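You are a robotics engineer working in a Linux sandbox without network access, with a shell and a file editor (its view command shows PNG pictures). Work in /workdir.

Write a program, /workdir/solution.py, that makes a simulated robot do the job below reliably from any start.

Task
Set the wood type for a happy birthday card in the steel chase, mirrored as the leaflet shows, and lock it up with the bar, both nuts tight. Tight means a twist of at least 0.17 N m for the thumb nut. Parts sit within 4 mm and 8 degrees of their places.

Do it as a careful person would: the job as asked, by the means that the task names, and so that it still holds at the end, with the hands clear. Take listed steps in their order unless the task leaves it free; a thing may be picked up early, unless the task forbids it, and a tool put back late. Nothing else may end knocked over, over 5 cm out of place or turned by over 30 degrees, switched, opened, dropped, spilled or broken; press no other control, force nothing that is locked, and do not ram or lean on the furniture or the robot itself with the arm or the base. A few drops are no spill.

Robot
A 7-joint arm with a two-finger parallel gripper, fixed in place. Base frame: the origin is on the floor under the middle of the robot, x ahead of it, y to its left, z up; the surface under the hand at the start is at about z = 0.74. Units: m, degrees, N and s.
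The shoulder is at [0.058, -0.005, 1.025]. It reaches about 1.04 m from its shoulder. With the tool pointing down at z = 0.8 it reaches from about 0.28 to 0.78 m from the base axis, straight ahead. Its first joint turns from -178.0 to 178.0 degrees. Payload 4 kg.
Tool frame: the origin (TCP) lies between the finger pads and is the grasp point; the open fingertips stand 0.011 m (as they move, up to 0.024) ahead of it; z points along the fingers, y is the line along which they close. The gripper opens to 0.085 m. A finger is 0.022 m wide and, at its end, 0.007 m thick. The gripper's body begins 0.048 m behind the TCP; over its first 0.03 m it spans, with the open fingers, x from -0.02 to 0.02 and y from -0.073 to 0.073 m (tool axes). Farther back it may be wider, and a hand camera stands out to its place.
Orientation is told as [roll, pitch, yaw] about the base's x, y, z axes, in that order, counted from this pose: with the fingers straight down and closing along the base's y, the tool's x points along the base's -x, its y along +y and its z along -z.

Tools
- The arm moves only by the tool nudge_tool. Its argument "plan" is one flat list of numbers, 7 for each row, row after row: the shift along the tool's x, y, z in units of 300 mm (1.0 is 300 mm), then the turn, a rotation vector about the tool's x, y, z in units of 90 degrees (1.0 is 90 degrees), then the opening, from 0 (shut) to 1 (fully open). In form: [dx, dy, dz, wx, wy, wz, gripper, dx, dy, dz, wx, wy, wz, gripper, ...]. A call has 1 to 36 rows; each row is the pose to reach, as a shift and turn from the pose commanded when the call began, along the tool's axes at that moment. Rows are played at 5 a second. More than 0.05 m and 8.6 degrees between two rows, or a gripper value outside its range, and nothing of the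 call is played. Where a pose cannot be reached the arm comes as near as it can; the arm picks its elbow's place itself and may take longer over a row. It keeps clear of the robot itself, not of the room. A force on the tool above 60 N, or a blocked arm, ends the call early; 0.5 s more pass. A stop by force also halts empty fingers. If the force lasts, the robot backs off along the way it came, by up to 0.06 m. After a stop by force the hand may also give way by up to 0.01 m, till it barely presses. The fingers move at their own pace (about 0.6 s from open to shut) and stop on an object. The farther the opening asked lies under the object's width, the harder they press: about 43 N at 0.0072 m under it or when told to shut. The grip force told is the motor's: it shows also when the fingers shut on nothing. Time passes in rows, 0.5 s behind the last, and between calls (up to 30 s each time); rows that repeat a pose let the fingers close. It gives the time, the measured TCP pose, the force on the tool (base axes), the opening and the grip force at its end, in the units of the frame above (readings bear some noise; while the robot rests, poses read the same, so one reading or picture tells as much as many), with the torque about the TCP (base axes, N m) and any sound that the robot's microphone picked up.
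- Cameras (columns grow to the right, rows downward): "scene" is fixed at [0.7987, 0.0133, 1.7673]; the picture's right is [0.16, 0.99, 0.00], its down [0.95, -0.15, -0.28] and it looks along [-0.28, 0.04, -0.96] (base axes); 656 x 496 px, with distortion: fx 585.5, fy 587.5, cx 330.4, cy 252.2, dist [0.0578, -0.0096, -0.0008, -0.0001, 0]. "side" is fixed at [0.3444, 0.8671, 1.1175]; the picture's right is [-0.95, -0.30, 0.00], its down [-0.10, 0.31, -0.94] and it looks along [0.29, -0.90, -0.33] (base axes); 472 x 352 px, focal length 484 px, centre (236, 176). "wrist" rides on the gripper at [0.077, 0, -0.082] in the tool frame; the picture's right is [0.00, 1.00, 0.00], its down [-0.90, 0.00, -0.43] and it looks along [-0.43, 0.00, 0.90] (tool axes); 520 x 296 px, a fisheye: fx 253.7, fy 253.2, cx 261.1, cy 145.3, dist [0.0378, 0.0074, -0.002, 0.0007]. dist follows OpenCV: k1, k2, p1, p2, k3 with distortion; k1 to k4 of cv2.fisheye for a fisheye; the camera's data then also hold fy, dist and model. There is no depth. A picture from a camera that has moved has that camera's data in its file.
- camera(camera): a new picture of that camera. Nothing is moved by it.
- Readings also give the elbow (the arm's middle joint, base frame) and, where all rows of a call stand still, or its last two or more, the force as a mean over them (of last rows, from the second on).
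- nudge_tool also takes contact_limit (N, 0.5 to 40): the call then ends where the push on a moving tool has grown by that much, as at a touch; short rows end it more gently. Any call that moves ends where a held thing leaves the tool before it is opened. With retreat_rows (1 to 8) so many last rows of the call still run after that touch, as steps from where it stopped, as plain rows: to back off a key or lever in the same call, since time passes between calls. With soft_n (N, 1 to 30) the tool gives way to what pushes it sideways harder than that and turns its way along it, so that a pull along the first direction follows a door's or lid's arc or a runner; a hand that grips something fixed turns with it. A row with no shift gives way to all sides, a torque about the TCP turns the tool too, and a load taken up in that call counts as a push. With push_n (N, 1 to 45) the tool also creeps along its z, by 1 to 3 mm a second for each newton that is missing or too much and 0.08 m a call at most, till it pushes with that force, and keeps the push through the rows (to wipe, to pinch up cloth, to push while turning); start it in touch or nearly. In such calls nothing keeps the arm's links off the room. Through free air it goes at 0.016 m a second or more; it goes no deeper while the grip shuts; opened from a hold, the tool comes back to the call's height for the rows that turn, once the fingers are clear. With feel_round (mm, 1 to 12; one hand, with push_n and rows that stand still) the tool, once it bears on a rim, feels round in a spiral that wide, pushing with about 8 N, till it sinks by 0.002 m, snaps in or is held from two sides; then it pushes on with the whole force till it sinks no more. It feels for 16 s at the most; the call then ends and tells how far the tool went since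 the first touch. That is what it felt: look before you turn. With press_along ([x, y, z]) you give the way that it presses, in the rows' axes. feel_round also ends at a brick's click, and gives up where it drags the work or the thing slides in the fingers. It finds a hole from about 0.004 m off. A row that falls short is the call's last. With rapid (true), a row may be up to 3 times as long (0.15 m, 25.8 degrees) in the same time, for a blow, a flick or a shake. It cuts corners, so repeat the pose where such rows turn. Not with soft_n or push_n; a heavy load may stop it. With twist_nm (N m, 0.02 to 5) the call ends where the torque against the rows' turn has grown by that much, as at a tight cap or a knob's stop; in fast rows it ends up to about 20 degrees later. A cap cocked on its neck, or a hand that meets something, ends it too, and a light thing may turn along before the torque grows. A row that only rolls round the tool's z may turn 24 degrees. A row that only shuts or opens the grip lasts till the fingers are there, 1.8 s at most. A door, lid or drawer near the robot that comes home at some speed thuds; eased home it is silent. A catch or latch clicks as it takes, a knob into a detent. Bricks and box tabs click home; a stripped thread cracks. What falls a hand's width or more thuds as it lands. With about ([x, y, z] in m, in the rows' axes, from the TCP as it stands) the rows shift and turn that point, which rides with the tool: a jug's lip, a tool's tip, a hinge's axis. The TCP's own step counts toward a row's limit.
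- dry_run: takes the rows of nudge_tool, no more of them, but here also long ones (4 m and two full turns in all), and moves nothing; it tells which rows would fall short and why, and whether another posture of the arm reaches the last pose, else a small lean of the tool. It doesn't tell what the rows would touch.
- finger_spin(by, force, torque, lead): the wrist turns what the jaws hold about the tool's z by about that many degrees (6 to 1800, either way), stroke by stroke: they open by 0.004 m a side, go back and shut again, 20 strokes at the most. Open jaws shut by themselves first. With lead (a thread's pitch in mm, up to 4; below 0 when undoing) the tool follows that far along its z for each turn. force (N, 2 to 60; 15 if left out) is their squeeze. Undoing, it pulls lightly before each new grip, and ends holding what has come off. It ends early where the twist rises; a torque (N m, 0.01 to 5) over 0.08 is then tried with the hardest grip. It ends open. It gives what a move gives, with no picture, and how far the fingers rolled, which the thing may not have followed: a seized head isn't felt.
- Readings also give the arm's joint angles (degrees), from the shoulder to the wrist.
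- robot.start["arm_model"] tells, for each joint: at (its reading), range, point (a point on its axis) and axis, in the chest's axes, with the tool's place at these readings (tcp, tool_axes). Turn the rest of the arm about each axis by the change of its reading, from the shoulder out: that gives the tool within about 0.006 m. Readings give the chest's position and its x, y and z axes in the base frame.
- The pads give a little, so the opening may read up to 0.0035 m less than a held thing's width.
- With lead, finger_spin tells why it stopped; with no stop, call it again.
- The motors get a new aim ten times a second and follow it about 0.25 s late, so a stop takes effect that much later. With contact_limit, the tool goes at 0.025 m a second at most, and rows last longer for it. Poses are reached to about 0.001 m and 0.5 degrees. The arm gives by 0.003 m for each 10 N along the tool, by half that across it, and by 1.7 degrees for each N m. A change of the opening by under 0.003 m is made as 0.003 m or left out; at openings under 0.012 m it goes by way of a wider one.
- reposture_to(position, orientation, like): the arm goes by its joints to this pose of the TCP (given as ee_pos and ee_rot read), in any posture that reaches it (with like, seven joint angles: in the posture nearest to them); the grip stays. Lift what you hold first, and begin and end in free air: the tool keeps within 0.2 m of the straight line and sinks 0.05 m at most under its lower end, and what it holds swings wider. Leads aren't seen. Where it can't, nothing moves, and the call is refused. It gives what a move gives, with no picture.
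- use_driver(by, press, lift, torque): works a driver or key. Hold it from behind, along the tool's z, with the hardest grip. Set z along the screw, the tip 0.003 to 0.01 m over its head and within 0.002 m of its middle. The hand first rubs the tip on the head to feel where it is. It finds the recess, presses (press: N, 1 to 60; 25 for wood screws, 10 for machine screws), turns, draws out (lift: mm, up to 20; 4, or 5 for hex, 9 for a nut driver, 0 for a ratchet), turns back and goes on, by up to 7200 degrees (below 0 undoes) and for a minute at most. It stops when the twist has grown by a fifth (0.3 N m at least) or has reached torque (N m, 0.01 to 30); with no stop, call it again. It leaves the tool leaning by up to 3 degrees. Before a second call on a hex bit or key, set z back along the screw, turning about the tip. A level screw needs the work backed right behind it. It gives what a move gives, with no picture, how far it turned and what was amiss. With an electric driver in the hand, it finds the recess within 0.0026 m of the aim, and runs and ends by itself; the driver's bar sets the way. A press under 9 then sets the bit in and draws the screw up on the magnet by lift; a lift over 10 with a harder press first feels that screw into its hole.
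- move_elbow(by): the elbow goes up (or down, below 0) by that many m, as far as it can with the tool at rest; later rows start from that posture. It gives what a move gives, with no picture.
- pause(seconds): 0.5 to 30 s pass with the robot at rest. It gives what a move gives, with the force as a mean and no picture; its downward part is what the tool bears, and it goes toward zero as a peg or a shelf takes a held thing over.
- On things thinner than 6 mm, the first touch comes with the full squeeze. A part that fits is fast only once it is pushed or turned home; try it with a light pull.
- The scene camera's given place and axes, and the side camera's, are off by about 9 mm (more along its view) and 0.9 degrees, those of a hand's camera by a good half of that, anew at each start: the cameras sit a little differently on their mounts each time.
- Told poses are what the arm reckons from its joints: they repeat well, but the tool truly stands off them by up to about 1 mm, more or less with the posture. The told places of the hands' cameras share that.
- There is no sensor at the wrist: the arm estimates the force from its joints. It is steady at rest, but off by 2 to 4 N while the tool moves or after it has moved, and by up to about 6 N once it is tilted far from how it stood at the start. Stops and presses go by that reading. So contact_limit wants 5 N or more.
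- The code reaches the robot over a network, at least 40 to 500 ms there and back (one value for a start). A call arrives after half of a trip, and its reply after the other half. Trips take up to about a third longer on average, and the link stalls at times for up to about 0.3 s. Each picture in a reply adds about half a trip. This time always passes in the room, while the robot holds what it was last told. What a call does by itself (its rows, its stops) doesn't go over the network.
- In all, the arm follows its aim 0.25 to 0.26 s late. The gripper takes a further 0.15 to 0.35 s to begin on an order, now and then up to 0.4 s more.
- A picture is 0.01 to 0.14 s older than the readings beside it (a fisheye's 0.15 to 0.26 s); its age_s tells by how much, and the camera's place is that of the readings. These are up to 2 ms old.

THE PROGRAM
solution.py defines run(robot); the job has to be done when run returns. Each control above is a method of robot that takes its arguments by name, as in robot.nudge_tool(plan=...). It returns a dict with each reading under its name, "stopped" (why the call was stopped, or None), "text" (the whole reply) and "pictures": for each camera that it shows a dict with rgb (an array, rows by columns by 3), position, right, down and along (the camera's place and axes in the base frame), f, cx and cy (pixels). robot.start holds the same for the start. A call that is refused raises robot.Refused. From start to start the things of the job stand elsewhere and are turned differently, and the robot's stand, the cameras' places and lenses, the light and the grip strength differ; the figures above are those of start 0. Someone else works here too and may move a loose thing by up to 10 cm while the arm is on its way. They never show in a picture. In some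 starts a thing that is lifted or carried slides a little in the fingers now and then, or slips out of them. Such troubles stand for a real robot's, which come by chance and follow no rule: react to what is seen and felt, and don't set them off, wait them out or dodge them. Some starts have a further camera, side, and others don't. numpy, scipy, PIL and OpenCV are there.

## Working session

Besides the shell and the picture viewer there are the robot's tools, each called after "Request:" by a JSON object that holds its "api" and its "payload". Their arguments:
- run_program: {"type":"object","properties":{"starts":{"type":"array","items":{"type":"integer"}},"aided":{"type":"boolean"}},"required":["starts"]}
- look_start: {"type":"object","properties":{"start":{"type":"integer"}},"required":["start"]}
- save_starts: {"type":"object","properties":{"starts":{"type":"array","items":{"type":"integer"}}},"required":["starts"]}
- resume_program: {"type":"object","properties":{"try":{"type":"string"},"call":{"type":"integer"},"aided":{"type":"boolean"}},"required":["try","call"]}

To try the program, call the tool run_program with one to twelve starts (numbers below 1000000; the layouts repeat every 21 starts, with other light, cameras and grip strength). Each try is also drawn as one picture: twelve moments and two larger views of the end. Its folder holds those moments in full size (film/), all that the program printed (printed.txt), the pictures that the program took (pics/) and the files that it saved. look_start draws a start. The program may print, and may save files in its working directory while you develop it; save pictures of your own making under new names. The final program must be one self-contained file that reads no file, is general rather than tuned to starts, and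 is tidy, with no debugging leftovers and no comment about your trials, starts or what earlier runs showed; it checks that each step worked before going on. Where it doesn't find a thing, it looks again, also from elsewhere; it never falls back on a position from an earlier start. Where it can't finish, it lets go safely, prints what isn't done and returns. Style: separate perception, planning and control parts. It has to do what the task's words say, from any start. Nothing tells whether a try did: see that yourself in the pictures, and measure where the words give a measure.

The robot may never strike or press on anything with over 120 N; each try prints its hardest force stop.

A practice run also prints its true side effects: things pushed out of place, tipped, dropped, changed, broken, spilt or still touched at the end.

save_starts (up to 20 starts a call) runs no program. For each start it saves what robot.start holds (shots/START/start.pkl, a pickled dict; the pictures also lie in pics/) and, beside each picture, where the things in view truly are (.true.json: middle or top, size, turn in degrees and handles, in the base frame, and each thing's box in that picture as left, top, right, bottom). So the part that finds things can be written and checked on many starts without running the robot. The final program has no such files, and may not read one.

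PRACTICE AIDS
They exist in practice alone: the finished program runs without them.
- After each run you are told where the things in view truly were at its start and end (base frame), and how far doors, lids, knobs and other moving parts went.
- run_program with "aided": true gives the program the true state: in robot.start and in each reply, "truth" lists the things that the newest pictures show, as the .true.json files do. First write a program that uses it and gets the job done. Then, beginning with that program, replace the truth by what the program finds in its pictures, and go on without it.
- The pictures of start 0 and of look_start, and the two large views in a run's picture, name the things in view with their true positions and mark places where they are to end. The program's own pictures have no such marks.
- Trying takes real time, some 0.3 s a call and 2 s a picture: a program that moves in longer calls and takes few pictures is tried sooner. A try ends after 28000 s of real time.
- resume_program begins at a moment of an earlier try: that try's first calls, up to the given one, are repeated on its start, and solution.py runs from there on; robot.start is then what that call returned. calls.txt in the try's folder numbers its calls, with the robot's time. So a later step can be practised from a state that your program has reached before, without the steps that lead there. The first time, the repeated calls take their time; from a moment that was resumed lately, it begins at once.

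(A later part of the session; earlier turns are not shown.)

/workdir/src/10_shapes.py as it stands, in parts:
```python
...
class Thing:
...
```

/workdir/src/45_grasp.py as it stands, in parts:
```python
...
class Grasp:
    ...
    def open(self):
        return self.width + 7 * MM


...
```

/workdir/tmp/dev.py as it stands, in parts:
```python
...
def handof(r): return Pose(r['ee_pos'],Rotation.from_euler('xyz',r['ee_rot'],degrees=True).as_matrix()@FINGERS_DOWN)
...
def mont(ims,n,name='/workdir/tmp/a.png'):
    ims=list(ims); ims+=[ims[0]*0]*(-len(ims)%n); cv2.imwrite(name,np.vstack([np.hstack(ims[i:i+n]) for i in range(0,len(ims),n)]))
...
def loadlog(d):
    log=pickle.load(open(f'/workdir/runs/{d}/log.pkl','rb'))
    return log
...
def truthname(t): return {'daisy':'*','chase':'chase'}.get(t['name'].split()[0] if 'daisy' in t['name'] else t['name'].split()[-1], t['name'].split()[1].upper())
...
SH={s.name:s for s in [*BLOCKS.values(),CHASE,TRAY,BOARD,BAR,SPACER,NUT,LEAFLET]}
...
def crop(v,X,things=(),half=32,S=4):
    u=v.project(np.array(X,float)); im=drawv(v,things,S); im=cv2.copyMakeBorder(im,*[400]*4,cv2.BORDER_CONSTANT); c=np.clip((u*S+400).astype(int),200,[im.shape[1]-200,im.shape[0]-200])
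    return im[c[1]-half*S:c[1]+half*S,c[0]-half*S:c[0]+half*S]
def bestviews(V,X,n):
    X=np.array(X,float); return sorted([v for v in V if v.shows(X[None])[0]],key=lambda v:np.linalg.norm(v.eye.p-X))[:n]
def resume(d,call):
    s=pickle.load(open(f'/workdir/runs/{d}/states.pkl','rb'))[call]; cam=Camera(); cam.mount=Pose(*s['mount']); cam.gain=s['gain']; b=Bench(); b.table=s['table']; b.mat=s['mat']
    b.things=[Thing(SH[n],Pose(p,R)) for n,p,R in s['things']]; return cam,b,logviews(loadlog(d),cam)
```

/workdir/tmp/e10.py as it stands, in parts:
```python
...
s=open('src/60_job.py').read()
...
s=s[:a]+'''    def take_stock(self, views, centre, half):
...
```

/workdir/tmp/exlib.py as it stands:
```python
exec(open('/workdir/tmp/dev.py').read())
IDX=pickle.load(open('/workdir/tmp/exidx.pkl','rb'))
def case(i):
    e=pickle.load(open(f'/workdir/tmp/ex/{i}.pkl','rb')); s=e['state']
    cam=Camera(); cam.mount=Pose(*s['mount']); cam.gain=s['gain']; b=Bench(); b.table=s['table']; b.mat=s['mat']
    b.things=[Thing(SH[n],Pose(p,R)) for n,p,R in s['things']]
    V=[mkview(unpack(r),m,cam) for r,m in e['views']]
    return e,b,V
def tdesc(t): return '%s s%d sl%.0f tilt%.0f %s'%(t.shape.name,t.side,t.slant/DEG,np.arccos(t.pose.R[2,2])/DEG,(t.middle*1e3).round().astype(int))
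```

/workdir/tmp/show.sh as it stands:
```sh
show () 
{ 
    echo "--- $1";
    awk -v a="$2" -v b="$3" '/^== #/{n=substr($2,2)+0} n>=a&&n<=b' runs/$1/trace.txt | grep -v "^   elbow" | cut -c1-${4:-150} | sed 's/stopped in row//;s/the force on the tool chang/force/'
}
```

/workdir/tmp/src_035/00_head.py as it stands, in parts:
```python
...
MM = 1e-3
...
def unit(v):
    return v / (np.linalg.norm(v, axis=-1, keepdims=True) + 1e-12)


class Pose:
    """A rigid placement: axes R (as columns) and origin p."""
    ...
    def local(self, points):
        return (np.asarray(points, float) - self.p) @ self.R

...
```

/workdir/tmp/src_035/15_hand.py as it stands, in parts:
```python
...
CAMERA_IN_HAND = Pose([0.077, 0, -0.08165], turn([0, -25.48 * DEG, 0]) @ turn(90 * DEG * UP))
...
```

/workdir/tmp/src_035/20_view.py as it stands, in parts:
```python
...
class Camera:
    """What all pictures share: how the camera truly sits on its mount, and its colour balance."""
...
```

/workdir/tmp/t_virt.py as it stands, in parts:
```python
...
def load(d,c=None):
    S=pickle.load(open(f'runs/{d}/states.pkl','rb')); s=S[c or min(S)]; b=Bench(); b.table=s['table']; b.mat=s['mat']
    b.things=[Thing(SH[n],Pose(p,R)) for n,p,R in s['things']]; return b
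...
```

Request:
{"api": "run_program", "payload": {"starts": [84,85,87,93,94,95,96,97,99,101,102,103], "aided": true}}

```text
start 84: the program ran to its end; ended at 1095 s after 692 calls; force stops 0; side effects: none; picture: runs/036_start84/film.png
truly, at the start (base frame, m): type chase middle [0.574, 0.042, 0.751], turned -90.0 degrees; daisy block middle [0.65, 0.377, 0.757], turned -87.0 degrees; letter h block middle [0.59, 0.273, 0.757], turned -89.0 degrees; letter a block middle [0.65, 0.325, 0.757], turned -92.0 degrees; letter p block middle [0.579, 0.389, 0.757], turned 142.0 degrees; letter p block middle [0.641, -0.285, 0.757], turned -97.0 degrees; letter y block middle [0.65, 0.273, 0.757], turned -90.0 degrees; daisy block middle [0.648, -0.181, 0.757], turned -94.0 degrees; letter b block middle [0.581, -0.28, 0.757], turned -96.0 degrees; letter i block middle [0.728, 0.275, 0.757], turned 169.0 degrees; letter r block middle [0.588, -0.163, 0.757], turned -151.0 degrees; letter t block middle [0.71, 0.325, 0.757], turned -93.0 degrees; letter h block middle [0.644, -0.233, 0.757], turned -92.0 degrees; letter d block middle [0.59, 0.325, 0.757], turned -91.0 degrees; letter a block middle [0.716, -0.293, 0.757], turned -19.0 degrees; letter y block middle [0.744, -0.117, 0.752], turned -106.0 degrees
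truly, at the end (base frame, m): type chase middle [0.574, 0.043, 0.751], turned -90.0 degrees; daisy block middle [0.608, 0.111, 0.758], turned 90.0 degrees; letter h block middle [0.607, 0.001, 0.758], turned -90.0 degrees; letter a block middle [0.607, 0.022, 0.758], turned -90.0 degrees; letter p block middle [0.608, 0.044, 0.758], turned -90.0 degrees; letter p block middle [0.608, 0.065, 0.758], turned -90.0 degrees; letter y block middle [0.608, 0.087, 0.758], turned -90.0 degrees; daisy block middle [0.607, -0.025, 0.758], turned 91.0 degrees; letter b block middle [0.555, -0.029, 0.758], turned -90.0 degrees; letter i block middle [0.554, -0.01, 0.758], turned 90.0 degrees; letter r block middle [0.555, 0.007, 0.758], turned -90.0 degrees; letter t block middle [0.555, 0.029, 0.758], turned -90.0 degrees; letter h block middle [0.555, 0.05, 0.758], turned -90.0 degrees; letter d block middle [0.555, 0.072, 0.758], turned -90.0 degrees; letter a block middle [0.555, 0.093, 0.758], turned -90.0 degrees; letter y block middle [0.555, 0.115, 0.758], turned -90.0 degrees
#217 Y in the bottom row trouble: it does not go in
The type is set and locked up, and both nuts are tight.

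start 85: the program ran to its end; ended at 1171 s after 625 calls; force stops 0; side effects: none; picture: runs/036_start85/film.png
truly, at the start (base frame, m): type chase middle [0.526, 0.078, 0.751], turned -93.0 degrees; daisy block middle [0.6, 0.427, 0.757], turned -87.0 degrees; letter h block middle [0.54, 0.323, 0.757], turned -89.0 degrees; letter a block middle [0.6, 0.375, 0.757], turned -92.0 degrees; letter p block middle [0.54, 0.427, 0.757], turned -93.0 degrees; letter p block middle [0.6, -0.227, 0.757], turned -93.0 degrees; letter y block middle [0.6, 0.323, 0.757], turned -90.0 degrees; daisy block middle [0.6, -0.123, 0.757], turned -90.0 degrees; letter b block middle [0.654, -0.233, 0.757], turned -59.0 degrees; letter i block middle [0.647, 0.323, 0.757], turned -164.0 degrees; letter r block middle [0.54, -0.123, 0.757], turned -89.0 degrees; letter t block middle [0.66, 0.375, 0.757], turned -93.0 degrees; letter h block middle [0.6, -0.175, 0.757], turned -88.0 degrees; letter d block middle [0.54, 0.375, 0.757], turned -91.0 degrees; letter a block middle [0.535, -0.236, 0.757], turned 27.0 degrees; letter y block middle [0.66, -0.123, 0.757], turned -91.0 degrees
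truly, at the end (base frame, m): type chase middle [0.526, 0.078, 0.751], turned -93.0 degrees; daisy block middle [0.563, 0.145, 0.758], turned 87.0 degrees; letter h block middle [0.557, 0.034, 0.758], turned -93.0 degrees; letter a block middle [0.558, 0.055, 0.758], turned -93.0 degrees; letter p block middle [0.56, 0.098, 0.758], turned -93.0 degrees; letter p block middle [0.559, 0.077, 0.758], turned -93.0 degrees; letter y block middle [0.562, 0.12, 0.758], turned -93.0 degrees; daisy block middle [0.556, 0.009, 0.758], turned 88.0 degrees; letter b block middle [0.504, 0.008, 0.758], turned -93.0 degrees; letter i block middle [0.504, 0.026, 0.758], turned 87.0 degrees; letter r block middle [0.505, 0.043, 0.758], turned -93.0 degrees; letter t block middle [0.506, 0.064, 0.758], turned -93.0 degrees; letter h block middle [0.507, 0.086, 0.758], turned -93.0 degrees; letter d block middle [0.508, 0.107, 0.758], turned -93.0 degrees; letter a block middle [0.509, 0.129, 0.758], turned -93.0 degrees; letter y block middle [0.51, 0.15, 0.758], turned -93.0 degrees
#446 the right nut trouble: it is not where it was
The type is set and locked up, and both nuts are tight.

start 87: the program ran to its end; ended at 1014 s after 659 calls; force stops 0; side effects: none; picture: runs/036_start87/film.png
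truly, at the start (base frame, m): type chase middle [0.592, -0.04, 0.751], turned -92.0 degrees; daisy block middle [0.65, 0.277, 0.757], turned -87.0 degrees; letter h block middle [0.59, 0.173, 0.757], turned -89.0 degrees; letter a block middle [0.65, 0.225, 0.757], turned -92.0 degrees; letter p block middle [0.59, 0.277, 0.757], turned -93.0 degrees; letter p block middle [0.647, -0.391, 0.757], turned 17.0 degrees; letter y block middle [0.641, 0.181, 0.757], turned -138.0 degrees; daisy block middle [0.65, -0.273, 0.757], turned -90.0 degrees; letter b block middle [0.59, -0.377, 0.757], turned -92.0 degrees; letter i block middle [0.71, 0.173, 0.757], turned -91.0 degrees; letter r block middle [0.57, -0.258, 0.757], turned 168.0 degrees; letter t block middle [0.71, 0.225, 0.757], turned -93.0 degrees; letter h block middle [0.65, -0.325, 0.757], turned -88.0 degrees; letter d block middle [0.59, 0.225, 0.757], turned -91.0 degrees; letter a block middle [0.578, -0.333, 0.757], turned 170.0 degrees; letter y block middle [0.71, -0.273, 0.757], turned -91.0 degrees
truly, at the end (base frame, m): type chase middle [0.595, -0.04, 0.751], turned -93.0 degrees; daisy block middle [0.632, 0.027, 0.758], turned -93.0 degrees; letter h block middle [0.626, -0.083, 0.758], turned -93.0 degrees; letter a block middle [0.628, -0.062, 0.758], turned -93.0 degrees; letter p block middle [0.63, -0.019, 0.758], turned -93.0 degrees; letter p block middle [0.629, -0.04, 0.758], turned -93.0 degrees; letter y block middle [0.631, 0.003, 0.758], turned -93.0 degrees; daisy block middle [0.625, -0.109, 0.758], turned 87.0 degrees; letter b block middle [0.573, -0.109, 0.758], turned -93.0 degrees; letter i block middle [0.573, -0.091, 0.758], turned -93.0 degrees; letter r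 block middle [0.574, -0.074, 0.758], turned -93.0 degrees; letter t block middle [0.575, -0.053, 0.758], turned -93.0 degrees; letter h block middle [0.576, -0.031, 0.758], turned -93.0 degrees; letter d block middle [0.578, -0.01, 0.758], turned -93.0 degrees; letter a block middle [0.579, 0.012, 0.758], turned -93.0 degrees; letter y block middle [0.58, 0.033, 0.758], turned -93.0 degrees
#500 staged nut
The type is set and locked up, and both nuts are tight.

start 93: the program ran to its end; ended at 1382 s after 841 calls; force stops 0; side effects: none; picture: runs/036_start93/film.png
truly, at the start (base frame, m): type chase middle [0.517, -0.03, 0.751], turned -42.0 degrees; daisy block middle [0.65, 0.277, 0.757], turned -87.0 degrees; letter h block middle [0.59, 0.173, 0.757], turned -89.0 degrees; letter a block middle [0.65, 0.225, 0.757], turned -92.0 degrees; letter p block middle [0.59, 0.277, 0.757], turned -93.0 degrees; letter p block middle [0.715, -0.38, 0.757], turned -46.0 degrees; letter y block middle [0.65, 0.173, 0.757], turned -90.0 degrees; daisy block middle [0.648, -0.297, 0.757], turned -79.0 degrees; letter b block middle [0.641, -0.42, 0.757], turned 110.0 degrees; letter i block middle [0.774, 0.177, 0.746], turned 178.0 degrees; letter r block middle [0.59, -0.309, 0.757], turned -78.0 degrees; letter t block middle [0.71, 0.225, 0.757], turned -93.0 degrees; letter h block middle [0.659, -0.348, 0.757], turned -77.0 degrees; letter d block middle [0.59, 0.225, 0.757], turned -91.0 degrees; letter a block middle [0.6, -0.36, 0.757], turned -76.0 degrees; letter y block middle [0.707, -0.285, 0.757], turned -80.0 degrees
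truly, at the end (base frame, m): type chase middle [0.516, -0.029, 0.751], turned -42.0 degrees; daisy block middle [0.488, 0.042, 0.758], turned -42.0 degrees; letter h block middle [0.57, -0.033, 0.758], turned -42.0 degrees; letter a block middle [0.554, -0.018, 0.758], turned -42.0 degrees; letter p block middle [0.522, 0.011, 0.758], turned -42.0 degrees; letter p block middle [0.538, -0.004, 0.758], turned -42.0 degrees; letter y block middle [0.506, 0.025, 0.758], turned -42.0 degrees; daisy block middle [0.589, -0.049, 0.758], turned -43.0 degrees; letter b block middle [0.556, -0.091, 0.758], turned -42.0 degrees; letter i block middle [0.543, -0.079, 0.758], turned 138.0 degrees; letter r block middle [0.53, -0.067, 0.758], turned -42.0 degrees; letter t block middle [0.514, -0.053, 0.758], turned -43.0 degrees; letter h block middle [0.498, -0.038, 0.758], turned -43.0 degrees; letter d block middle [0.482, -0.024, 0.758], turned -43.0 degrees; letter a block middle [0.466, -0.009, 0.758], turned -43.0 degrees; letter y block middle [0.451, 0.005, 0.758], turned -42.0 degrees
#183 Y in the bottom row trouble: stopped in row 8: the held thing left the tool; the commande
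#215 staged Y
#228 staged Y
#325 staged I
#336 staged I
#357 B in the bottom row trouble: stopped in row 7: the held thing left the tool; the commande
#371 B in the bottom row trouble: stopped in row 11: the held thing left the tool; the command
#406 the bar trouble: it did not come up
#668 staged nut
The type is set and locked up, and both nuts are tight.

start 94: the program ran to its end; ended at 1353 s after 691 calls; force stops 0; side effects: none; picture: runs/036_start94/film.png
truly, at the start (base frame, m): type chase middle [0.519, 0.05, 0.751], turned -65.0 degrees; daisy block middle [0.65, 0.377, 0.757], turned -87.0 degrees; letter h block middle [0.59, 0.273, 0.757], turned -89.0 degrees; letter a block middle [0.65, 0.325, 0.757], turned -92.0 degrees; letter p block middle [0.59, 0.377, 0.757], turned -93.0 degrees; letter p block middle [0.664, -0.282, 0.757], turned 11.0 degrees; letter y block middle [0.65, 0.273, 0.757], turned -90.0 degrees; daisy block middle [0.65, -0.173, 0.757], turned -90.0 degrees; letter b block middle [0.649, -0.229, 0.757], turned -41.0 degrees; letter i block middle [0.71, 0.273, 0.757], turned -91.0 degrees; letter r block middle [0.59, -0.173, 0.757], turned -89.0 degrees; letter t block middle [0.71, 0.325, 0.757], turned -93.0 degrees; letter h block middle [0.713, -0.272, 0.757], turned -63.0 degrees; letter d block middle [0.59, 0.325, 0.757], turned -91.0 degrees; letter a block middle [0.59, -0.225, 0.757], turned -87.0 degrees; letter y block middle [0.773, -0.133, 0.752], turned 86.0 degrees
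truly, at the end (base frame, m): type chase middle [0.519, 0.05, 0.751], turned -65.0 degrees; daisy block middle [0.52, 0.127, 0.758], turned 115.0 degrees; letter h block middle [0.567, 0.027, 0.758], turned -65.0 degrees; letter a block middle [0.558, 0.046, 0.758], turned -65.0 degrees; letter p block middle [0.549, 0.065, 0.758], turned -65.0 degrees; letter p block middle [0.54, 0.085, 0.758], turned -65.0 degrees; letter y block middle [0.531, 0.104, 0.758], turned -65.0 degrees; daisy block middle [0.578, 0.003, 0.758], turned 115.0 degrees; letter b block middle [0.532, -0.022, 0.758], turned -65.0 degrees; letter i block middle [0.524, -0.006, 0.758], turned -65.0 degrees; letter r block middle [0.517, 0.01, 0.758], turned -65.0 degrees; letter t block middle [0.507, 0.029, 0.758], turned -65.0 degrees; letter h block middle [0.498, 0.049, 0.758], turned -65.0 degrees; letter d block middle [0.489, 0.069, 0.758], turned -65.0 degrees; letter a block middle [0.48, 0.088, 0.758], turned -65.0 degrees; letter y block middle [0.471, 0.107, 0.758], turned -65.0 degrees
#184 staged Y
#335 staged nut
#498 staged nut
The type is set and locked up, and both nuts are tight.

start 95: the program ran to its end; ended at 3137 s after 1400 calls; force stops 0; side effects: none; picture: runs/036_start95/film.png
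truly, at the start (base frame, m): type chase middle [0.524, 0.145, 0.751], turned 10.0 degrees; daisy block middle [0.65, 0.427, 0.757], turned -87.0 degrees; letter h block middle [0.59, 0.323, 0.757], turned -89.0 degrees; letter a block middle [0.65, 0.375, 0.757], turned -92.0 degrees; letter p block middle [0.59, 0.427, 0.757], turned -93.0 degrees; letter p block middle [0.716, -0.235, 0.757], turned -109.0 degrees; letter y block middle [0.538, 0.278, 0.752], turned -156.0 degrees; daisy block middle [0.65, -0.123, 0.757], turned -90.0 degrees; letter b block middle [0.575, -0.224, 0.757], turned -107.0 degrees; letter i block middle [0.642, 0.254, 0.746], turned -146.0 degrees; letter r block middle [0.573, -0.15, 0.757], turned -16.0 degrees; letter t block middle [0.71, 0.375, 0.757], turned -93.0 degrees; letter h block middle [0.623, -0.17, 0.757], turned -136.0 degrees; letter d block middle [0.729, 0.326, 0.757], turned 160.0 degrees; letter a block middle [0.628, -0.062, 0.752], turned -86.0 degrees; letter y block middle [0.728, -0.111, 0.757], turned -155.0 degrees
truly, at the end (base frame, m): type chase middle [0.524, 0.145, 0.751], turned 10.0 degrees; daisy block middle [0.45, 0.166, 0.758], turned -170.0 degrees; letter h block middle [0.52, 0.125, 0.758], turned 10.0 degrees; letter a block middle [0.538, 0.182, 0.758], turned 10.0 degrees; letter p block middle [0.496, 0.174, 0.758], turned 10.0 degrees; letter p block middle [0.517, 0.178, 0.758], turned 10.0 degrees; letter y block middle [0.456, 0.113, 0.758], turned 10.0 degrees; daisy block middle [0.585, 0.19, 0.758], turned 10.0 degrees; letter b block middle [0.575, -0.224, 0.757], turned -107.0 degrees; letter i block middle [0.69, 0.26, 0.746], turned -76.0 degrees; letter r block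 middle [0.573, -0.15, 0.757], turned -16.0 degrees; letter t block middle [0.714, 0.335, 0.756], turned -149.0 degrees; letter h block middle [0.559, 0.186, 0.758], turned 10.0 degrees; letter d block middle [0.499, 0.12, 0.758], turned 10.0 degrees; letter a block middle [0.478, 0.117, 0.758], turned 10.0 degrees; letter y block middle [0.474, 0.171, 0.758], turned 10.0 degrees
#170 H in the top row trouble: stopped in row 4: the held thing left the tool; the commande
#282 T in the bottom row trouble: stopped in row 1: the held thing left the tool; the commande
#827 T in the bottom row trouble: it is not to be found
#1394 T in the bottom row trouble: it is not to be found
CALL CAP

start 96: the program ran to its end; ended at 1007 s after 673 calls; force stops 0; side effects: none; picture: runs/036_start96/film.png
truly, at the start (base frame, m): type chase middle [0.536, 0.008, 0.751], turned -90.0 degrees; daisy block middle [0.6, 0.327, 0.757], turned -87.0 degrees; letter h block middle [0.54, 0.223, 0.757], turned -89.0 degrees; letter a block middle [0.6, 0.275, 0.757], turned -92.0 degrees; letter p block middle [0.54, 0.327, 0.757], turned -93.0 degrees; letter p block middle [0.6, -0.327, 0.757], turned -93.0 degrees; letter y block middle [0.6, 0.223, 0.757], turned -90.0 degrees; daisy block middle [0.6, -0.223, 0.757], turned -90.0 degrees; letter b block middle [0.54, -0.327, 0.757], turned -92.0 degrees; letter i block middle [0.671, 0.226, 0.757], turned -24.0 degrees; letter r block middle [0.54, -0.223, 0.757], turned -89.0 degrees; letter t block middle [0.67, 0.276, 0.757], turned -103.0 degrees; letter h block middle [0.6, -0.275, 0.757], turned -88.0 degrees; letter d block middle [0.54, 0.275, 0.757], turned -91.0 degrees; letter a block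 middle [0.54, -0.275, 0.757], turned -87.0 degrees; letter y block middle [0.67, -0.208, 0.757], turned -31.0 degrees
truly, at the end (base frame, m): type chase middle [0.537, 0.009, 0.751], turned -91.0 degrees; daisy block middle [0.571, 0.077, 0.758], turned 89.0 degrees; letter h block middle [0.569, -0.034, 0.758], turned -91.0 degrees; letter a block middle [0.57, -0.012, 0.758], turned -91.0 degrees; letter p block middle [0.57, 0.031, 0.758], turned -91.0 degrees; letter p block middle [0.57, 0.009, 0.758], turned -91.0 degrees; letter y block middle [0.518, 0.081, 0.758], turned -91.0 degrees; daisy block middle [0.569, -0.059, 0.758], turned 89.0 degrees; letter b block middle [0.517, -0.061, 0.758], turned -91.0 degrees; letter i block middle [0.517, -0.044, 0.758], turned -91.0 degrees; letter r block middle [0.517, -0.027, 0.758], turned -91.0 degrees; letter t block middle [0.517, -0.005, 0.758], turned -91.0 degrees; letter h block middle [0.518, 0.016, 0.758], turned -91.0 degrees; letter d block middle [0.518, 0.038, 0.758], turned -91.0 degrees; letter a block middle [0.518, 0.059, 0.758], turned -91.0 degrees; letter y block middle [0.571, 0.052, 0.758], turned -91.0 degrees
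The type is set and locked up, and both nuts are tight.

start 97: the program ran to its end; ended at 1280 s after 699 calls; force stops 0; side effects: none; picture: runs/036_start97/film.png
truly, at the start (base frame, m): type chase middle [0.518, 0.055, 0.751], turned -172.0 degrees; daisy block middle [0.65, 0.427, 0.757], turned -87.0 degrees; letter h block middle [0.59, 0.323, 0.757], turned -89.0 degrees; letter a block middle [0.65, 0.375, 0.757], turned -92.0 degrees; letter p block middle [0.581, 0.444, 0.757], turned 9.0 degrees; letter p block middle [0.645, -0.237, 0.757], turned -102.0 degrees; letter y block middle [0.65, 0.323, 0.757], turned -90.0 degrees; daisy block middle [0.66, -0.135, 0.757], turned -99.0 degrees; letter b block middle [0.585, -0.228, 0.757], turned -101.0 degrees; letter i block middle [0.71, 0.323, 0.757], turned -91.0 degrees; letter r block middle [0.718, -0.24, 0.757], turned -21.0 degrees; letter t block middle [0.71, 0.375, 0.757], turned -93.0 degrees; letter h block middle [0.653, -0.186, 0.757], turned -97.0 degrees; letter d block middle [0.575, 0.381, 0.757], turned -152.0 degrees; letter a block middle [0.593, -0.177, 0.757], turned -96.0 degrees; letter y block middle [0.72, -0.144, 0.757], turned -100.0 degrees
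truly, at the end (base frame, m): type chase middle [0.519, 0.054, 0.751], turned -172.0 degrees; daisy block middle [0.591, 0.03, 0.758], turned 8.0 degrees; letter h block middle [0.482, 0.015, 0.758], turned 8.0 degrees; letter a block middle [0.503, 0.018, 0.758], turned -172.0 degrees; letter p block middle [0.546, 0.024, 0.758], turned -172.0 degrees; letter p block middle [0.524, 0.021, 0.758], turned -172.0 degrees; letter y block middle [0.567, 0.027, 0.758], turned -172.0 degrees; daisy block middle [0.457, 0.011, 0.758], turned 8.0 degrees; letter b block middle [0.445, 0.063, 0.758], turned -172.0 degrees; letter i block middle [0.463, 0.065, 0.758], turned -172.0 degrees; letter r block middle [0.481, 0.068, 0.758], turned -172.0 degrees; letter t block middle [0.502, 0.071, 0.758], turned -172.0 degrees; letter h block middle [0.523, 0.074, 0.758], turned 8.0 degrees; letter d block middle [0.544, 0.077, 0.758], turned -172.0 degrees; letter a block middle [0.566, 0.08, 0.758], turned -172.0 degrees; letter y block middle [0.587, 0.083, 0.758], turned -172.0 degrees
#252 staged R
#511 staged nut
The type is set and locked up, and both nuts are tight.

start 99: the program ran to its end; ended at 1161 s after 699 calls; force stops 0; side effects: none; picture: runs/036_start99/film.png
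truly, at the start (base frame, m): type chase middle [0.601, -0.048, 0.751], turned -91.0 degrees; daisy block middle [0.65, 0.277, 0.757], turned -87.0 degrees; letter h block middle [0.587, 0.182, 0.757], turned -173.0 degrees; letter a block middle [0.65, 0.225, 0.757], turned -92.0 degrees; letter p block middle [0.59, 0.277, 0.757], turned -93.0 degrees; letter p block middle [0.65, -0.377, 0.757], turned -93.0 degrees; letter y block middle [0.65, 0.173, 0.757], turned -90.0 degrees; daisy block middle [0.655, -0.322, 0.757], turned -132.0 degrees; letter b block middle [0.59, -0.377, 0.757], turned -92.0 degrees; letter i block middle [0.71, 0.173, 0.757], turned -91.0 degrees; letter r block middle [0.59, -0.273, 0.757], turned -89.0 degrees; letter t block middle [0.696, 0.235, 0.757], turned -179.0 degrees; letter h block middle [0.717, -0.371, 0.757], turned 131.0 degrees; letter d block middle [0.59, 0.225, 0.757], turned -91.0 degrees; letter a block middle [0.59, -0.325, 0.757], turned -87.0 degrees; letter y block middle [0.722, -0.274, 0.757], turned 78.0 degrees
truly, at the end (base frame, m): type chase middle [0.601, -0.049, 0.751], turned -91.0 degrees; daisy block middle [0.636, 0.02, 0.758], turned -91.0 degrees; letter h block middle [0.634, -0.091, 0.758], turned 89.0 degrees; letter a block middle [0.635, -0.07, 0.758], turned -91.0 degrees; letter p block middle [0.635, -0.027, 0.758], turned -91.0 degrees; letter p block middle [0.635, -0.048, 0.758], turned -91.0 degrees; letter y block middle [0.636, -0.005, 0.758], turned -91.0 degrees; daisy block middle [0.634, -0.117, 0.758], turned 89.0 degrees; letter b block middle [0.582, -0.12, 0.758], turned -91.0 degrees; letter i block middle [0.582, -0.102, 0.758], turned -90.0 degrees; letter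 r block middle [0.582, -0.084, 0.758], turned -91.0 degrees; letter t block middle [0.582, -0.063, 0.758], turned -91.0 degrees; letter h block middle [0.582, -0.041, 0.758], turned -91.0 degrees; letter d block middle [0.582, -0.02, 0.758], turned -91.0 degrees; letter a block middle [0.582, 0.002, 0.758], turned -91.0 degrees; letter y block middle [0.583, 0.023, 0.758], turned -91.0 degrees
#300 the bar trouble: it did not come up
#540 staged nut
The type is set and locked up, and both nuts are tight.

start 101: the program ran to its end; ended at 1163 s after 606 calls; force stops 0; side effects: none; picture: runs/036_start101/film.png
truly, at the start (base frame, m): type chase middle [0.528, 0.01, 0.751], turned -94.0 degrees; daisy block middle [0.6, 0.327, 0.757], turned -87.0 degrees; letter h block middle [0.54, 0.223, 0.757], turned -89.0 degrees; letter a block middle [0.6, 0.275, 0.757], turned -92.0 degrees; letter p block middle [0.525, 0.319, 0.757], turned -11.0 degrees; letter p block middle [0.6, -0.327, 0.757], turned -93.0 degrees; letter y block middle [0.589, 0.205, 0.757], turned -63.0 degrees; daisy block middle [0.6, -0.223, 0.757], turned -90.0 degrees; letter b block middle [0.54, -0.327, 0.757], turned -92.0 degrees; letter i block middle [0.66, 0.223, 0.757], turned -91.0 degrees; letter r block middle [0.662, -0.34, 0.757], turned -24.0 degrees; letter t block middle [0.66, 0.275, 0.757], turned -93.0 degrees; letter h block middle [0.6, -0.275, 0.757], turned -88.0 degrees; letter d block middle [0.54, 0.275, 0.757], turned -91.0 degrees; letter a block middle [0.54, -0.275, 0.757], turned -87.0 degrees; letter y block middle [0.66, -0.223, 0.757], turned -91.0 degrees
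truly, at the end (base frame, m): type chase middle [0.528, 0.01, 0.751], turned -94.0 degrees; daisy block middle [0.567, 0.076, 0.758], turned 86.0 degrees; letter h block middle [0.558, -0.035, 0.758], turned 86.0 degrees; letter a block middle [0.512, 0.062, 0.758], turned -94.0 degrees; letter p block middle [0.561, 0.008, 0.758], turned -94.0 degrees; letter p block middle [0.563, 0.03, 0.758], turned -94.0 degrees; letter y block middle [0.514, 0.083, 0.758], turned -94.0 degrees; daisy block middle [0.556, -0.06, 0.758], turned 86.0 degrees; letter b block middle [0.503, -0.059, 0.758], turned -95.0 degrees; letter i block middle [0.504, -0.041, 0.758], turned -94.0 degrees; letter r block middle [0.506, -0.024, 0.758], turned -94.0 degrees; letter t block middle [0.507, -0.003, 0.758], turned -94.0 degrees; letter h block middle [0.509, 0.019, 0.758], turned -94.0 degrees; letter d block middle [0.511, 0.04, 0.758], turned -94.0 degrees; letter a block middle [0.56, -0.013, 0.758], turned -94.0 degrees; letter y block middle [0.565, 0.051, 0.758], turned -94.0 degrees
#162 * in the top row trouble: it is not where it was
#452 staged nut
The type is set and locked up, and both nuts are tight.

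start 102: the program ran to its end; ended at 1194 s after 677 calls; force stops 0; side effects: none; picture: runs/036_start102/film.png
truly, at the start (base frame, m): type chase middle [0.708, -0.056, 0.751], turned 82.0 degrees; daisy block middle [0.65, -0.377, 0.757], turned 93.0 degrees; letter h block middle [0.71, -0.273, 0.757], turned 91.0 degrees; letter a block middle [0.65, -0.325, 0.757], turned 88.0 degrees; letter p block middle [0.71, -0.377, 0.757], turned 87.0 degrees; letter p block middle [0.632, 0.278, 0.757], turned 95.0 degrees; letter y block middle [0.65, -0.273, 0.757], turned 90.0 degrees; daisy block middle [0.647, 0.175, 0.757], turned 98.0 degrees; letter b block middle [0.691, 0.286, 0.757], turned 96.0 degrees; letter i block middle [0.59, -0.273, 0.757], turned 89.0 degrees; letter r block middle [0.652, 0.214, 0.757], turned -79.0 degrees; letter t block middle [0.59, -0.325, 0.757], turned 87.0 degrees; letter h block middle [0.555, 0.272, 0.757], turned -143.0 degrees; letter d block middle [0.71, -0.325, 0.757], turned 89.0 degrees; letter a block middle [0.699, 0.235, 0.757], turned 101.0 degrees; letter y block middle [0.571, 0.152, 0.757], turned -7.0 degrees
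truly, at the end (base frame, m): type chase middle [0.709, -0.057, 0.751], turned 82.0 degrees; daisy block middle [0.666, -0.12, 0.758], turned -98.0 degrees; letter h block middle [0.681, -0.01, 0.758], turned -98.0 degrees; letter a block middle [0.678, -0.032, 0.758], turned 82.0 degrees; letter p block middle [0.672, -0.074, 0.758], turned 82.0 degrees; letter p block middle [0.675, -0.053, 0.758], turned 82.0 degrees; letter y block middle [0.669, -0.095, 0.758], turned 82.0 degrees; daisy block middle [0.684, 0.014, 0.758], turned 82.0 degrees; letter b block middle [0.737, 0.011, 0.758], turned 83.0 degrees; letter i block middle [0.735, -0.007, 0.758], turned -98.0 degrees; letter r block middle [0.732, -0.024, 0.758], turned 82.0 degrees; letter t block middle [0.73, -0.045, 0.758], turned 82.0 degrees; letter h block middle [0.727, -0.067, 0.758], turned -98.0 degrees; letter d block middle [0.723, -0.088, 0.758], turned 82.0 degrees; letter a block middle [0.721, -0.109, 0.758], turned 82.0 degrees; letter y block middle [0.718, -0.131, 0.758], turned 82.0 degrees
The type is set and locked up, and both nuts are tight.

start 103: the program ran to its end; ended at 1018 s after 585 calls; force stops 0; side effects: none; picture: runs/036_start103/film.png
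truly, at the start (base frame, m): type chase middle [0.494, 0.057, 0.751], turned 76.0 degrees; daisy block middle [0.6, 0.377, 0.757], turned -87.0 degrees; letter h block middle [0.54, 0.273, 0.757], turned -89.0 degrees; letter a block middle [0.6, 0.325, 0.757], turned -92.0 degrees; letter p block middle [0.54, 0.377, 0.757], turned -93.0 degrees; letter p block middle [0.676, -0.277, 0.757], turned 149.0 degrees; letter y block middle [0.6, 0.273, 0.757], turned -90.0 degrees; daisy block middle [0.6, -0.173, 0.757], turned -90.0 degrees; letter b block middle [0.54, -0.277, 0.757], turned -92.0 degrees; letter i block middle [0.66, 0.273, 0.757], turned -91.0 degrees; letter r block middle [0.54, -0.173, 0.757], turned -89.0 degrees; letter t block middle [0.656, 0.314, 0.757], turned 158.0 degrees; letter h block middle [0.601, -0.283, 0.757], turned 83.0 degrees; letter d block middle [0.54, 0.325, 0.757], turned -91.0 degrees; letter a block middle [0.54, -0.225, 0.757], turned -87.0 degrees; letter y block middle [0.66, -0.173, 0.757], turned -91.0 degrees
truly, at the end (base frame, m): type chase middle [0.494, 0.057, 0.751], turned 76.0 degrees; daisy block middle [0.445, -0.001, 0.758], turned 76.0 degrees; letter h block middle [0.471, 0.106, 0.758], turned 76.0 degrees; letter a block middle [0.466, 0.085, 0.758], turned 76.0 degrees; letter p block middle [0.456, 0.044, 0.758], turned 76.0 degrees; letter p block middle [0.461, 0.064, 0.758], turned 76.0 degrees; letter y block middle [0.451, 0.023, 0.758], turned 76.0 degrees; daisy block middle [0.477, 0.131, 0.758], turned -104.0 degrees; letter b block middle [0.529, 0.121, 0.758], turned 76.0 degrees; letter i block middle [0.525, 0.104, 0.758], turned 76.0 degrees; letter r block middle [0.52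, 0.087, 0.758], turned 76.0 degrees; letter t block middle [0.515, 0.066, 0.758], turned 76.0 degrees; letter h block middle [0.51, 0.046, 0.758], turned -104.0 degrees; letter d block middle [0.505, 0.025, 0.758], turned 76.0 degrees; letter a block middle [0.5, 0.004, 0.758], turned 76.0 degrees; letter y block middle [0.495, -0.017, 0.758], turned 76.0 degrees
The type is set and locked up, and both nuts are tight.
```

```bash
cd /workdir; . tmp/show.sh; grep -n -A28 "#282" runs/036_start95/trace.txt | cut -c1-170 | head -50; grep "examined T 7[01][0-9]" runs/036_start95/trace.txt; cat > tmp/t16.py <<'EOF'
exec(open('/workdir/tmp/exlib.py').read())
d=sys.argv[1]; call=int(sys.argv[2]); X=np.array(eval(sys.argv[3]))*MM; lo,hi=int(sys.argv[4]),int(sys.argv[5])
cam,b,V=resume(d,call)
V=[v for v in V if lo<v.call<hi]
B=bestviews(V,X,16); print([v.call for v in B]); print([t for t in B[0].truth if np.linalg.norm(t['centre']-X)<0.01])
mont([crop(v,X,[],36,3) for v in B],6)
EOF
timeout 300 python tmp/t16.py 036_start95 277 "(714,335,756)" 282 830
```

```text
142:   #282 move STOP stopped in row 1: the held thing left the too at 211.8 211.5 25.0 -0.3 -0.2 75.7 F -1.1 1.3 -2.1
143:  !! TROUBLE #282 stopped in row 1: the held thing left the tool; the commanded pose is now the measured one
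144:  recover #282 
145-   adopt [] ['0.62', '0.58', '0.58', '0.53', '0.48', '0.45'] doubt ['I', 'I']
146-   suspects T [(1, '736.1 437.0 752.2'), (1, '714.4 337.7 755.7'), (1, '728.6 294.6 761.7')]
147-   elbow 386.1 220.1 1175.0 -> 373.2 232.0 1183.1 -0.1 0.1 0.1 0.1 -0.0 -0.1 chest axes: [[1.0, 0.0, 0.0], [0.0, 1.0, 0.0], [0.0, 0.0, 1.0]]
148-   examined T 736.1 437.0 752.2 5 -> []
149-   examined T 714.4 337.7 755.7 5 -> []
150-   examined T 728.6 294.6 761.7 5 -> []
151-   missing ['T']
152-== #321 t668 T in the bottom row
153-   suspects T [(1, '570.4 299.9 761.7'), (3, '776.7 239.8 789.1'), (3, '549.1 389.4 767.9')]
154-   examined T 570.4 299.9 761.7 5 -> []
155-   examined T 776.7 239.8 789.1 5 -> []
156-   examined T 549.1 389.4 767.9 5 -> []
157-   adopt [] ['0.71', '0.56', '0.44', '0.43', '0.42', '0.42'] doubt ['H', '*']
158-   suspects T [(5, '688.7 271.1 752.8'), (1, '557.6 301.6 741.5'), (3, '752.9 579.5 757.1')]
159-   examined T 752.9 579.5 757.1 3 -> []
160-   adopt [] ['0.57', '0.47', '0.46', '0.46', '0.41', '0.38'] doubt ['I']
161-   suspects T [(1, '737.1 432.3 761.7'), (1, '705.1 90.5 738.1')]
162-   examined T 737.1 432.3 761.7 5 -> []
163-   adopt [] ['0.61', '0.56', '0.54', '0.51', '0.50', '0.46'] doubt ['Y', 'E']
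164-   suspects T [(5, '446.6 176.1 780.8'), (1, '730.4 411.4 779.9'), (5, '526.5 137.9 782.1')]
165-   elbow 378.0 -14.9 1300.0 -> 353.0 43.0 1324.0 -0.2 0.1 -0.1 0.0 0.0 0.0 chest axes: [[1.0, 0.0, 0.0], [0.0, 1.0, 0.0], [0.0, 0.0, 1.0]]
166-   examined T 446.6 176.1 780.8 5 -> []
167-   examined T 730.4 411.4 779.9 5 -> []
168-   examined T 526.5 137.9 782.1 5 -> []
169-   suspects T [(1, '829.1 273.5 739.0'), (1, '971.4 387.2 746.2'), (1, '629.9 454.8 761.7')]
170-   examined T 971.4 387.2 746.2 1 -> []
171-   examined T 629.9 454.8 761.7 5 -> []
172-   adopt [] ['0.61', '0.42', '0.41', '0.00', '0.00', '0.00'] doubt ['E']
   examined T 714.4 337.7 755.7 5 -> []
   examined T 704.5 113.2 756.8 5 -> []
   examined T 704.9 146.8 764.8 5 -> []
   examined T 707.9 61.4 770.9 5 -> []
   examined T 704.9 147.5 764.7 5 -> []
   examined T 704.5 113.2 756.7 5 -> []
   examined T 707.5 61.5 770.8 5 -> []
   examined T 707.0 93.3 763.0 5 -> []
   examined T 704.5 -19.2 756.7 5 -> []
   examined T 719.5 -176.0 780.8 5 -> []Traceback (most recent call last):
  File "/workdir/tmp/t16.py", line 3, in <module>
    cam,b,V=resume(d,call)
            ~~~~~~^^^^^^^^
  File "<string>", line 82, in resume
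KeyError: 277
```

```bash
cd /workdir; timeout 300 python tmp/t16.py 036_start95 321 "(714,335,756)" 282 330
```

```text
[303, 301, 313, 305, 317, 290, 311, 319, 309, 307, 325, 315, 288, 286, 323, 327]
[{'name': 'letter t block', 'centre': [0.714, 0.335, 0.756], 'size': [0.022, 0.034, 0.023], 'yaw': -149.0, 'tilt': 90, 'foot_top_z': [0.745, 0.766]}]
```

View /workdir/tmp/a.png

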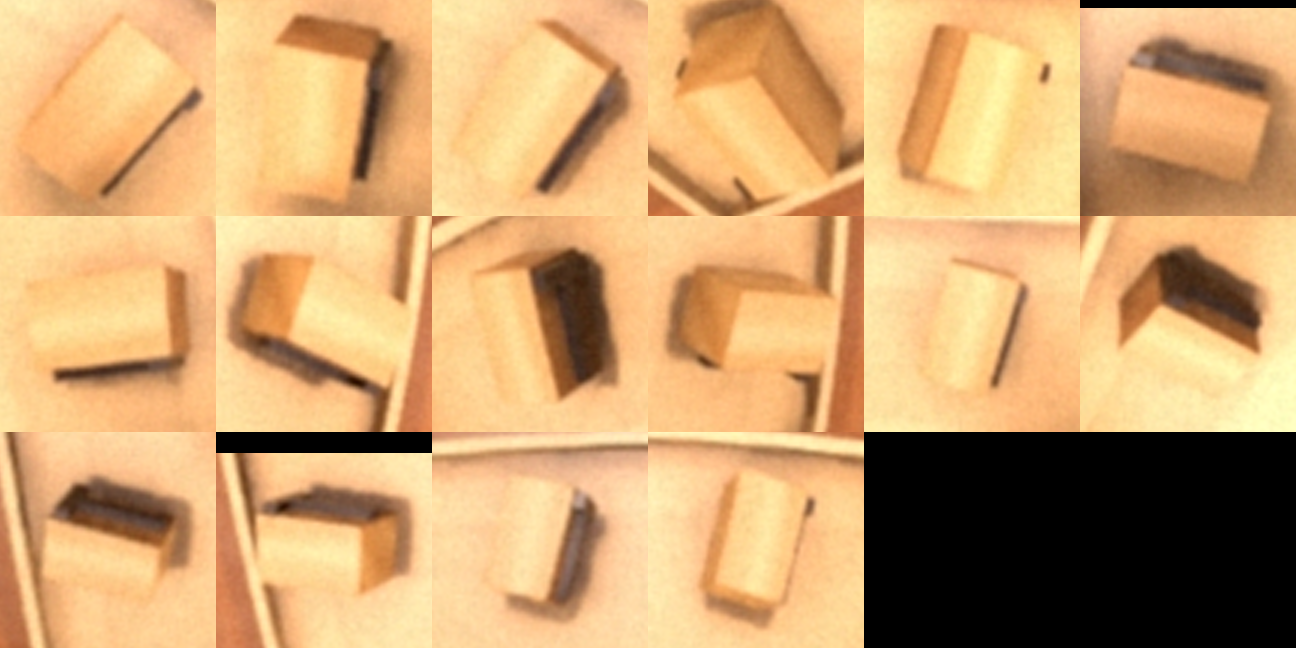

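```bash
cd /workdir; grep -l exidx tmp/*.py; cat $(grep -l "exidx" tmp/*.py | grep -v exlib | head -1)
```

```text
tmp/exlib.py
tmp/lab.py
exec(open('/workdir/tmp/dev.py').read())
import os
E=pickle.load(open('/workdir/tmp/exset.pkl','rb'))
os.makedirs('/workdir/tmp/ex',exist_ok=True); idx=[]
for i,e in enumerate(E):
    known=[Thing(SH[n],Pose(p,R)) for n,p,R in e['state']['things']]
    new=[t for t in e['truth'] if np.linalg.norm(np.array(t['centre'])[:2]-e['X'][:2])<0.028 and not any(isinstance(k.shape,Block) and np.linalg.norm(k.middle-t['centre'])<0.006 for k in known)]
    e['new']=new; pickle.dump(e,open(f'/workdir/tmp/ex/{i}.pkl','wb'))
    idx.append((i,e['d'],e['call'],e['name'],e['X'],e['res'],new))
pickle.dump(idx,open('/workdir/tmp/exidx.pkl','wb'))
for i,d,c,n,X,res,new in idx:
    if new or res!='[]' or n in('nut','bar','spacer'): print(i,d[1:3]+d[-3:],c,n,(X*1e3).round().astype(int),res,[(truthname(t),(np.array(t['centre'])*1e3).astype(int).tolist(),t['tilt']) for t in new])
```

```bash
cd /workdir; cat > tmp/mkex.py <<'EOF'
# usage: mkex.py RUNDIR...  appends the examinations of these runs to the test set
exec(open('/workdir/tmp/exlib.py').read())
import re
for d in sys.argv[1:]:
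    if any(x[1]==d for x in IDX): continue
    log=loadlog(d); S=pickle.load(open(f'runs/{d}/states.pkl','rb')); cam=Camera(); cam.mount=Pose(*S[min(S)]['mount'])
    C=[]; m=None
    for i,(n,k,r) in enumerate(log):
        if n=='camera': C.append((i,r,m))
        elif 'ee_pos' in r: m=r
    def aims(c,X):
        eye=handof(c[2])@CAMERA_IN_HAND; q=eye.local(X)
        return min(np.linalg.norm(q-D*unit(np.array([0,-0.15,1]))) for D in (0.16,0.21,0.28))<0.006
    p=0
    for l in open(f'runs/{d}/trace.txt'):
        g=re.match(r'\s+examined (\S+) (\S+) (\S+) (\S+) (\d) -> (.*)',l)
        if not g: continue
        X=np.array([float(x) for x in g.groups()[1:4]])*MM; n=int(g[5])
        q=next((j for j in range(p,len(C)) if aims(C[j],X)),None)
        if q is None or n<3: continue
        p=q+n; G=C[q:q+n]; call=G[0][0]
        later=[c for c in S if c>=call]; s=S[min(later) if later and g[6]=='[]' else max(c for c in S if c<=call)]
        truth=list({tuple(t['centre']):t for _,r,_ in G for t in r.get('truth',[]) if 'chase' not in t['name']}.values())
        known=[Thing(SH[n],Pose(p_,R)) for n,p_,R in s['things']]
        new=[t for t in truth if np.linalg.norm(np.array(t['centre'])[:2]-X[:2])<0.028 and not any(isinstance(k.shape,Block) and np.linalg.norm(k.middle-t['centre'])<0.006 for k in known)]
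        e=dict(d=d,call=call,name=g[1],X=X,res=g[6],state=s,truth=truth,views=[(r,m) for _,r,m in G],new=new)
        pickle.dump(e,open(f'tmp/ex/{len(IDX)}.pkl','wb')); IDX.append((len(IDX),d,call,g[1],X,g[6],new))
        if new or g[6]!='[]': print(IDX[-1][:4],g[6],[truthname(t) for t in new])
    del log,C
pickle.dump(IDX,open('tmp/exidx.pkl','wb')); print(len(IDX))
EOF
timeout 500 python -u tmp/mkex.py $(cd runs; ls -d 036_*)
```

```text
Traceback (most recent call last):
  File "/workdir/tmp/mkex.py", line 22, in <module>
    later=[c for c in S if c>=call]; s=S[min(later) if later and g[6]=='[]' else max(c for c in S if c<=call)]
                                                                                 ~~~^^^^^^^^^^^^^^^^^^^^^^^^^
ValueError: max() iterable argument is empty
```

```bash
cd /workdir; sed -i 's/else max(c for c in S if c<=call)\]/else max((c for c in S if c<=call),default=min(S))]/' tmp/mkex.py; timeout 500 python -u tmp/mkex.py $(cd runs; ls -d 036_*) | cut -c1-100; grep -c examined runs/036_*/trace.txt | tr '\n' ' '
```

```text
(521, '036_start93', 57, 'I') [('I', 1)] []
(522, '036_start93', 193, 'Y') [('Y', 1)] ['Y']
(523, '036_start93', 409, 'bar') [('bar', 0)] []
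(526, '036_start95', 180, 'I') [('I', 1)] ['I']
(528, '036_start95', 303, 'T') [] ['T']
(570, '036_start95', 884, 'T') [('I', 2)] []
(611, '036_start99', 303, 'bar') [('bar', 0)] []
612
runs/036_start101/trace.txt:0 runs/036_start102/trace.txt:0 runs/036_start103/trace.txt:0 runs/036_start84/trace.txt:0 runs/036_start85/trace.txt:0 runs/036_start87/trace.txt:0 runs/036_start93/trace.txt:3 runs/036_start94/trace.txt:0 runs/036_start95/trace.txt:88 runs/036_start96/trace.txt:0 runs/036_start97/trace.txt:0 runs/036_start99/trace.txt:1 
```

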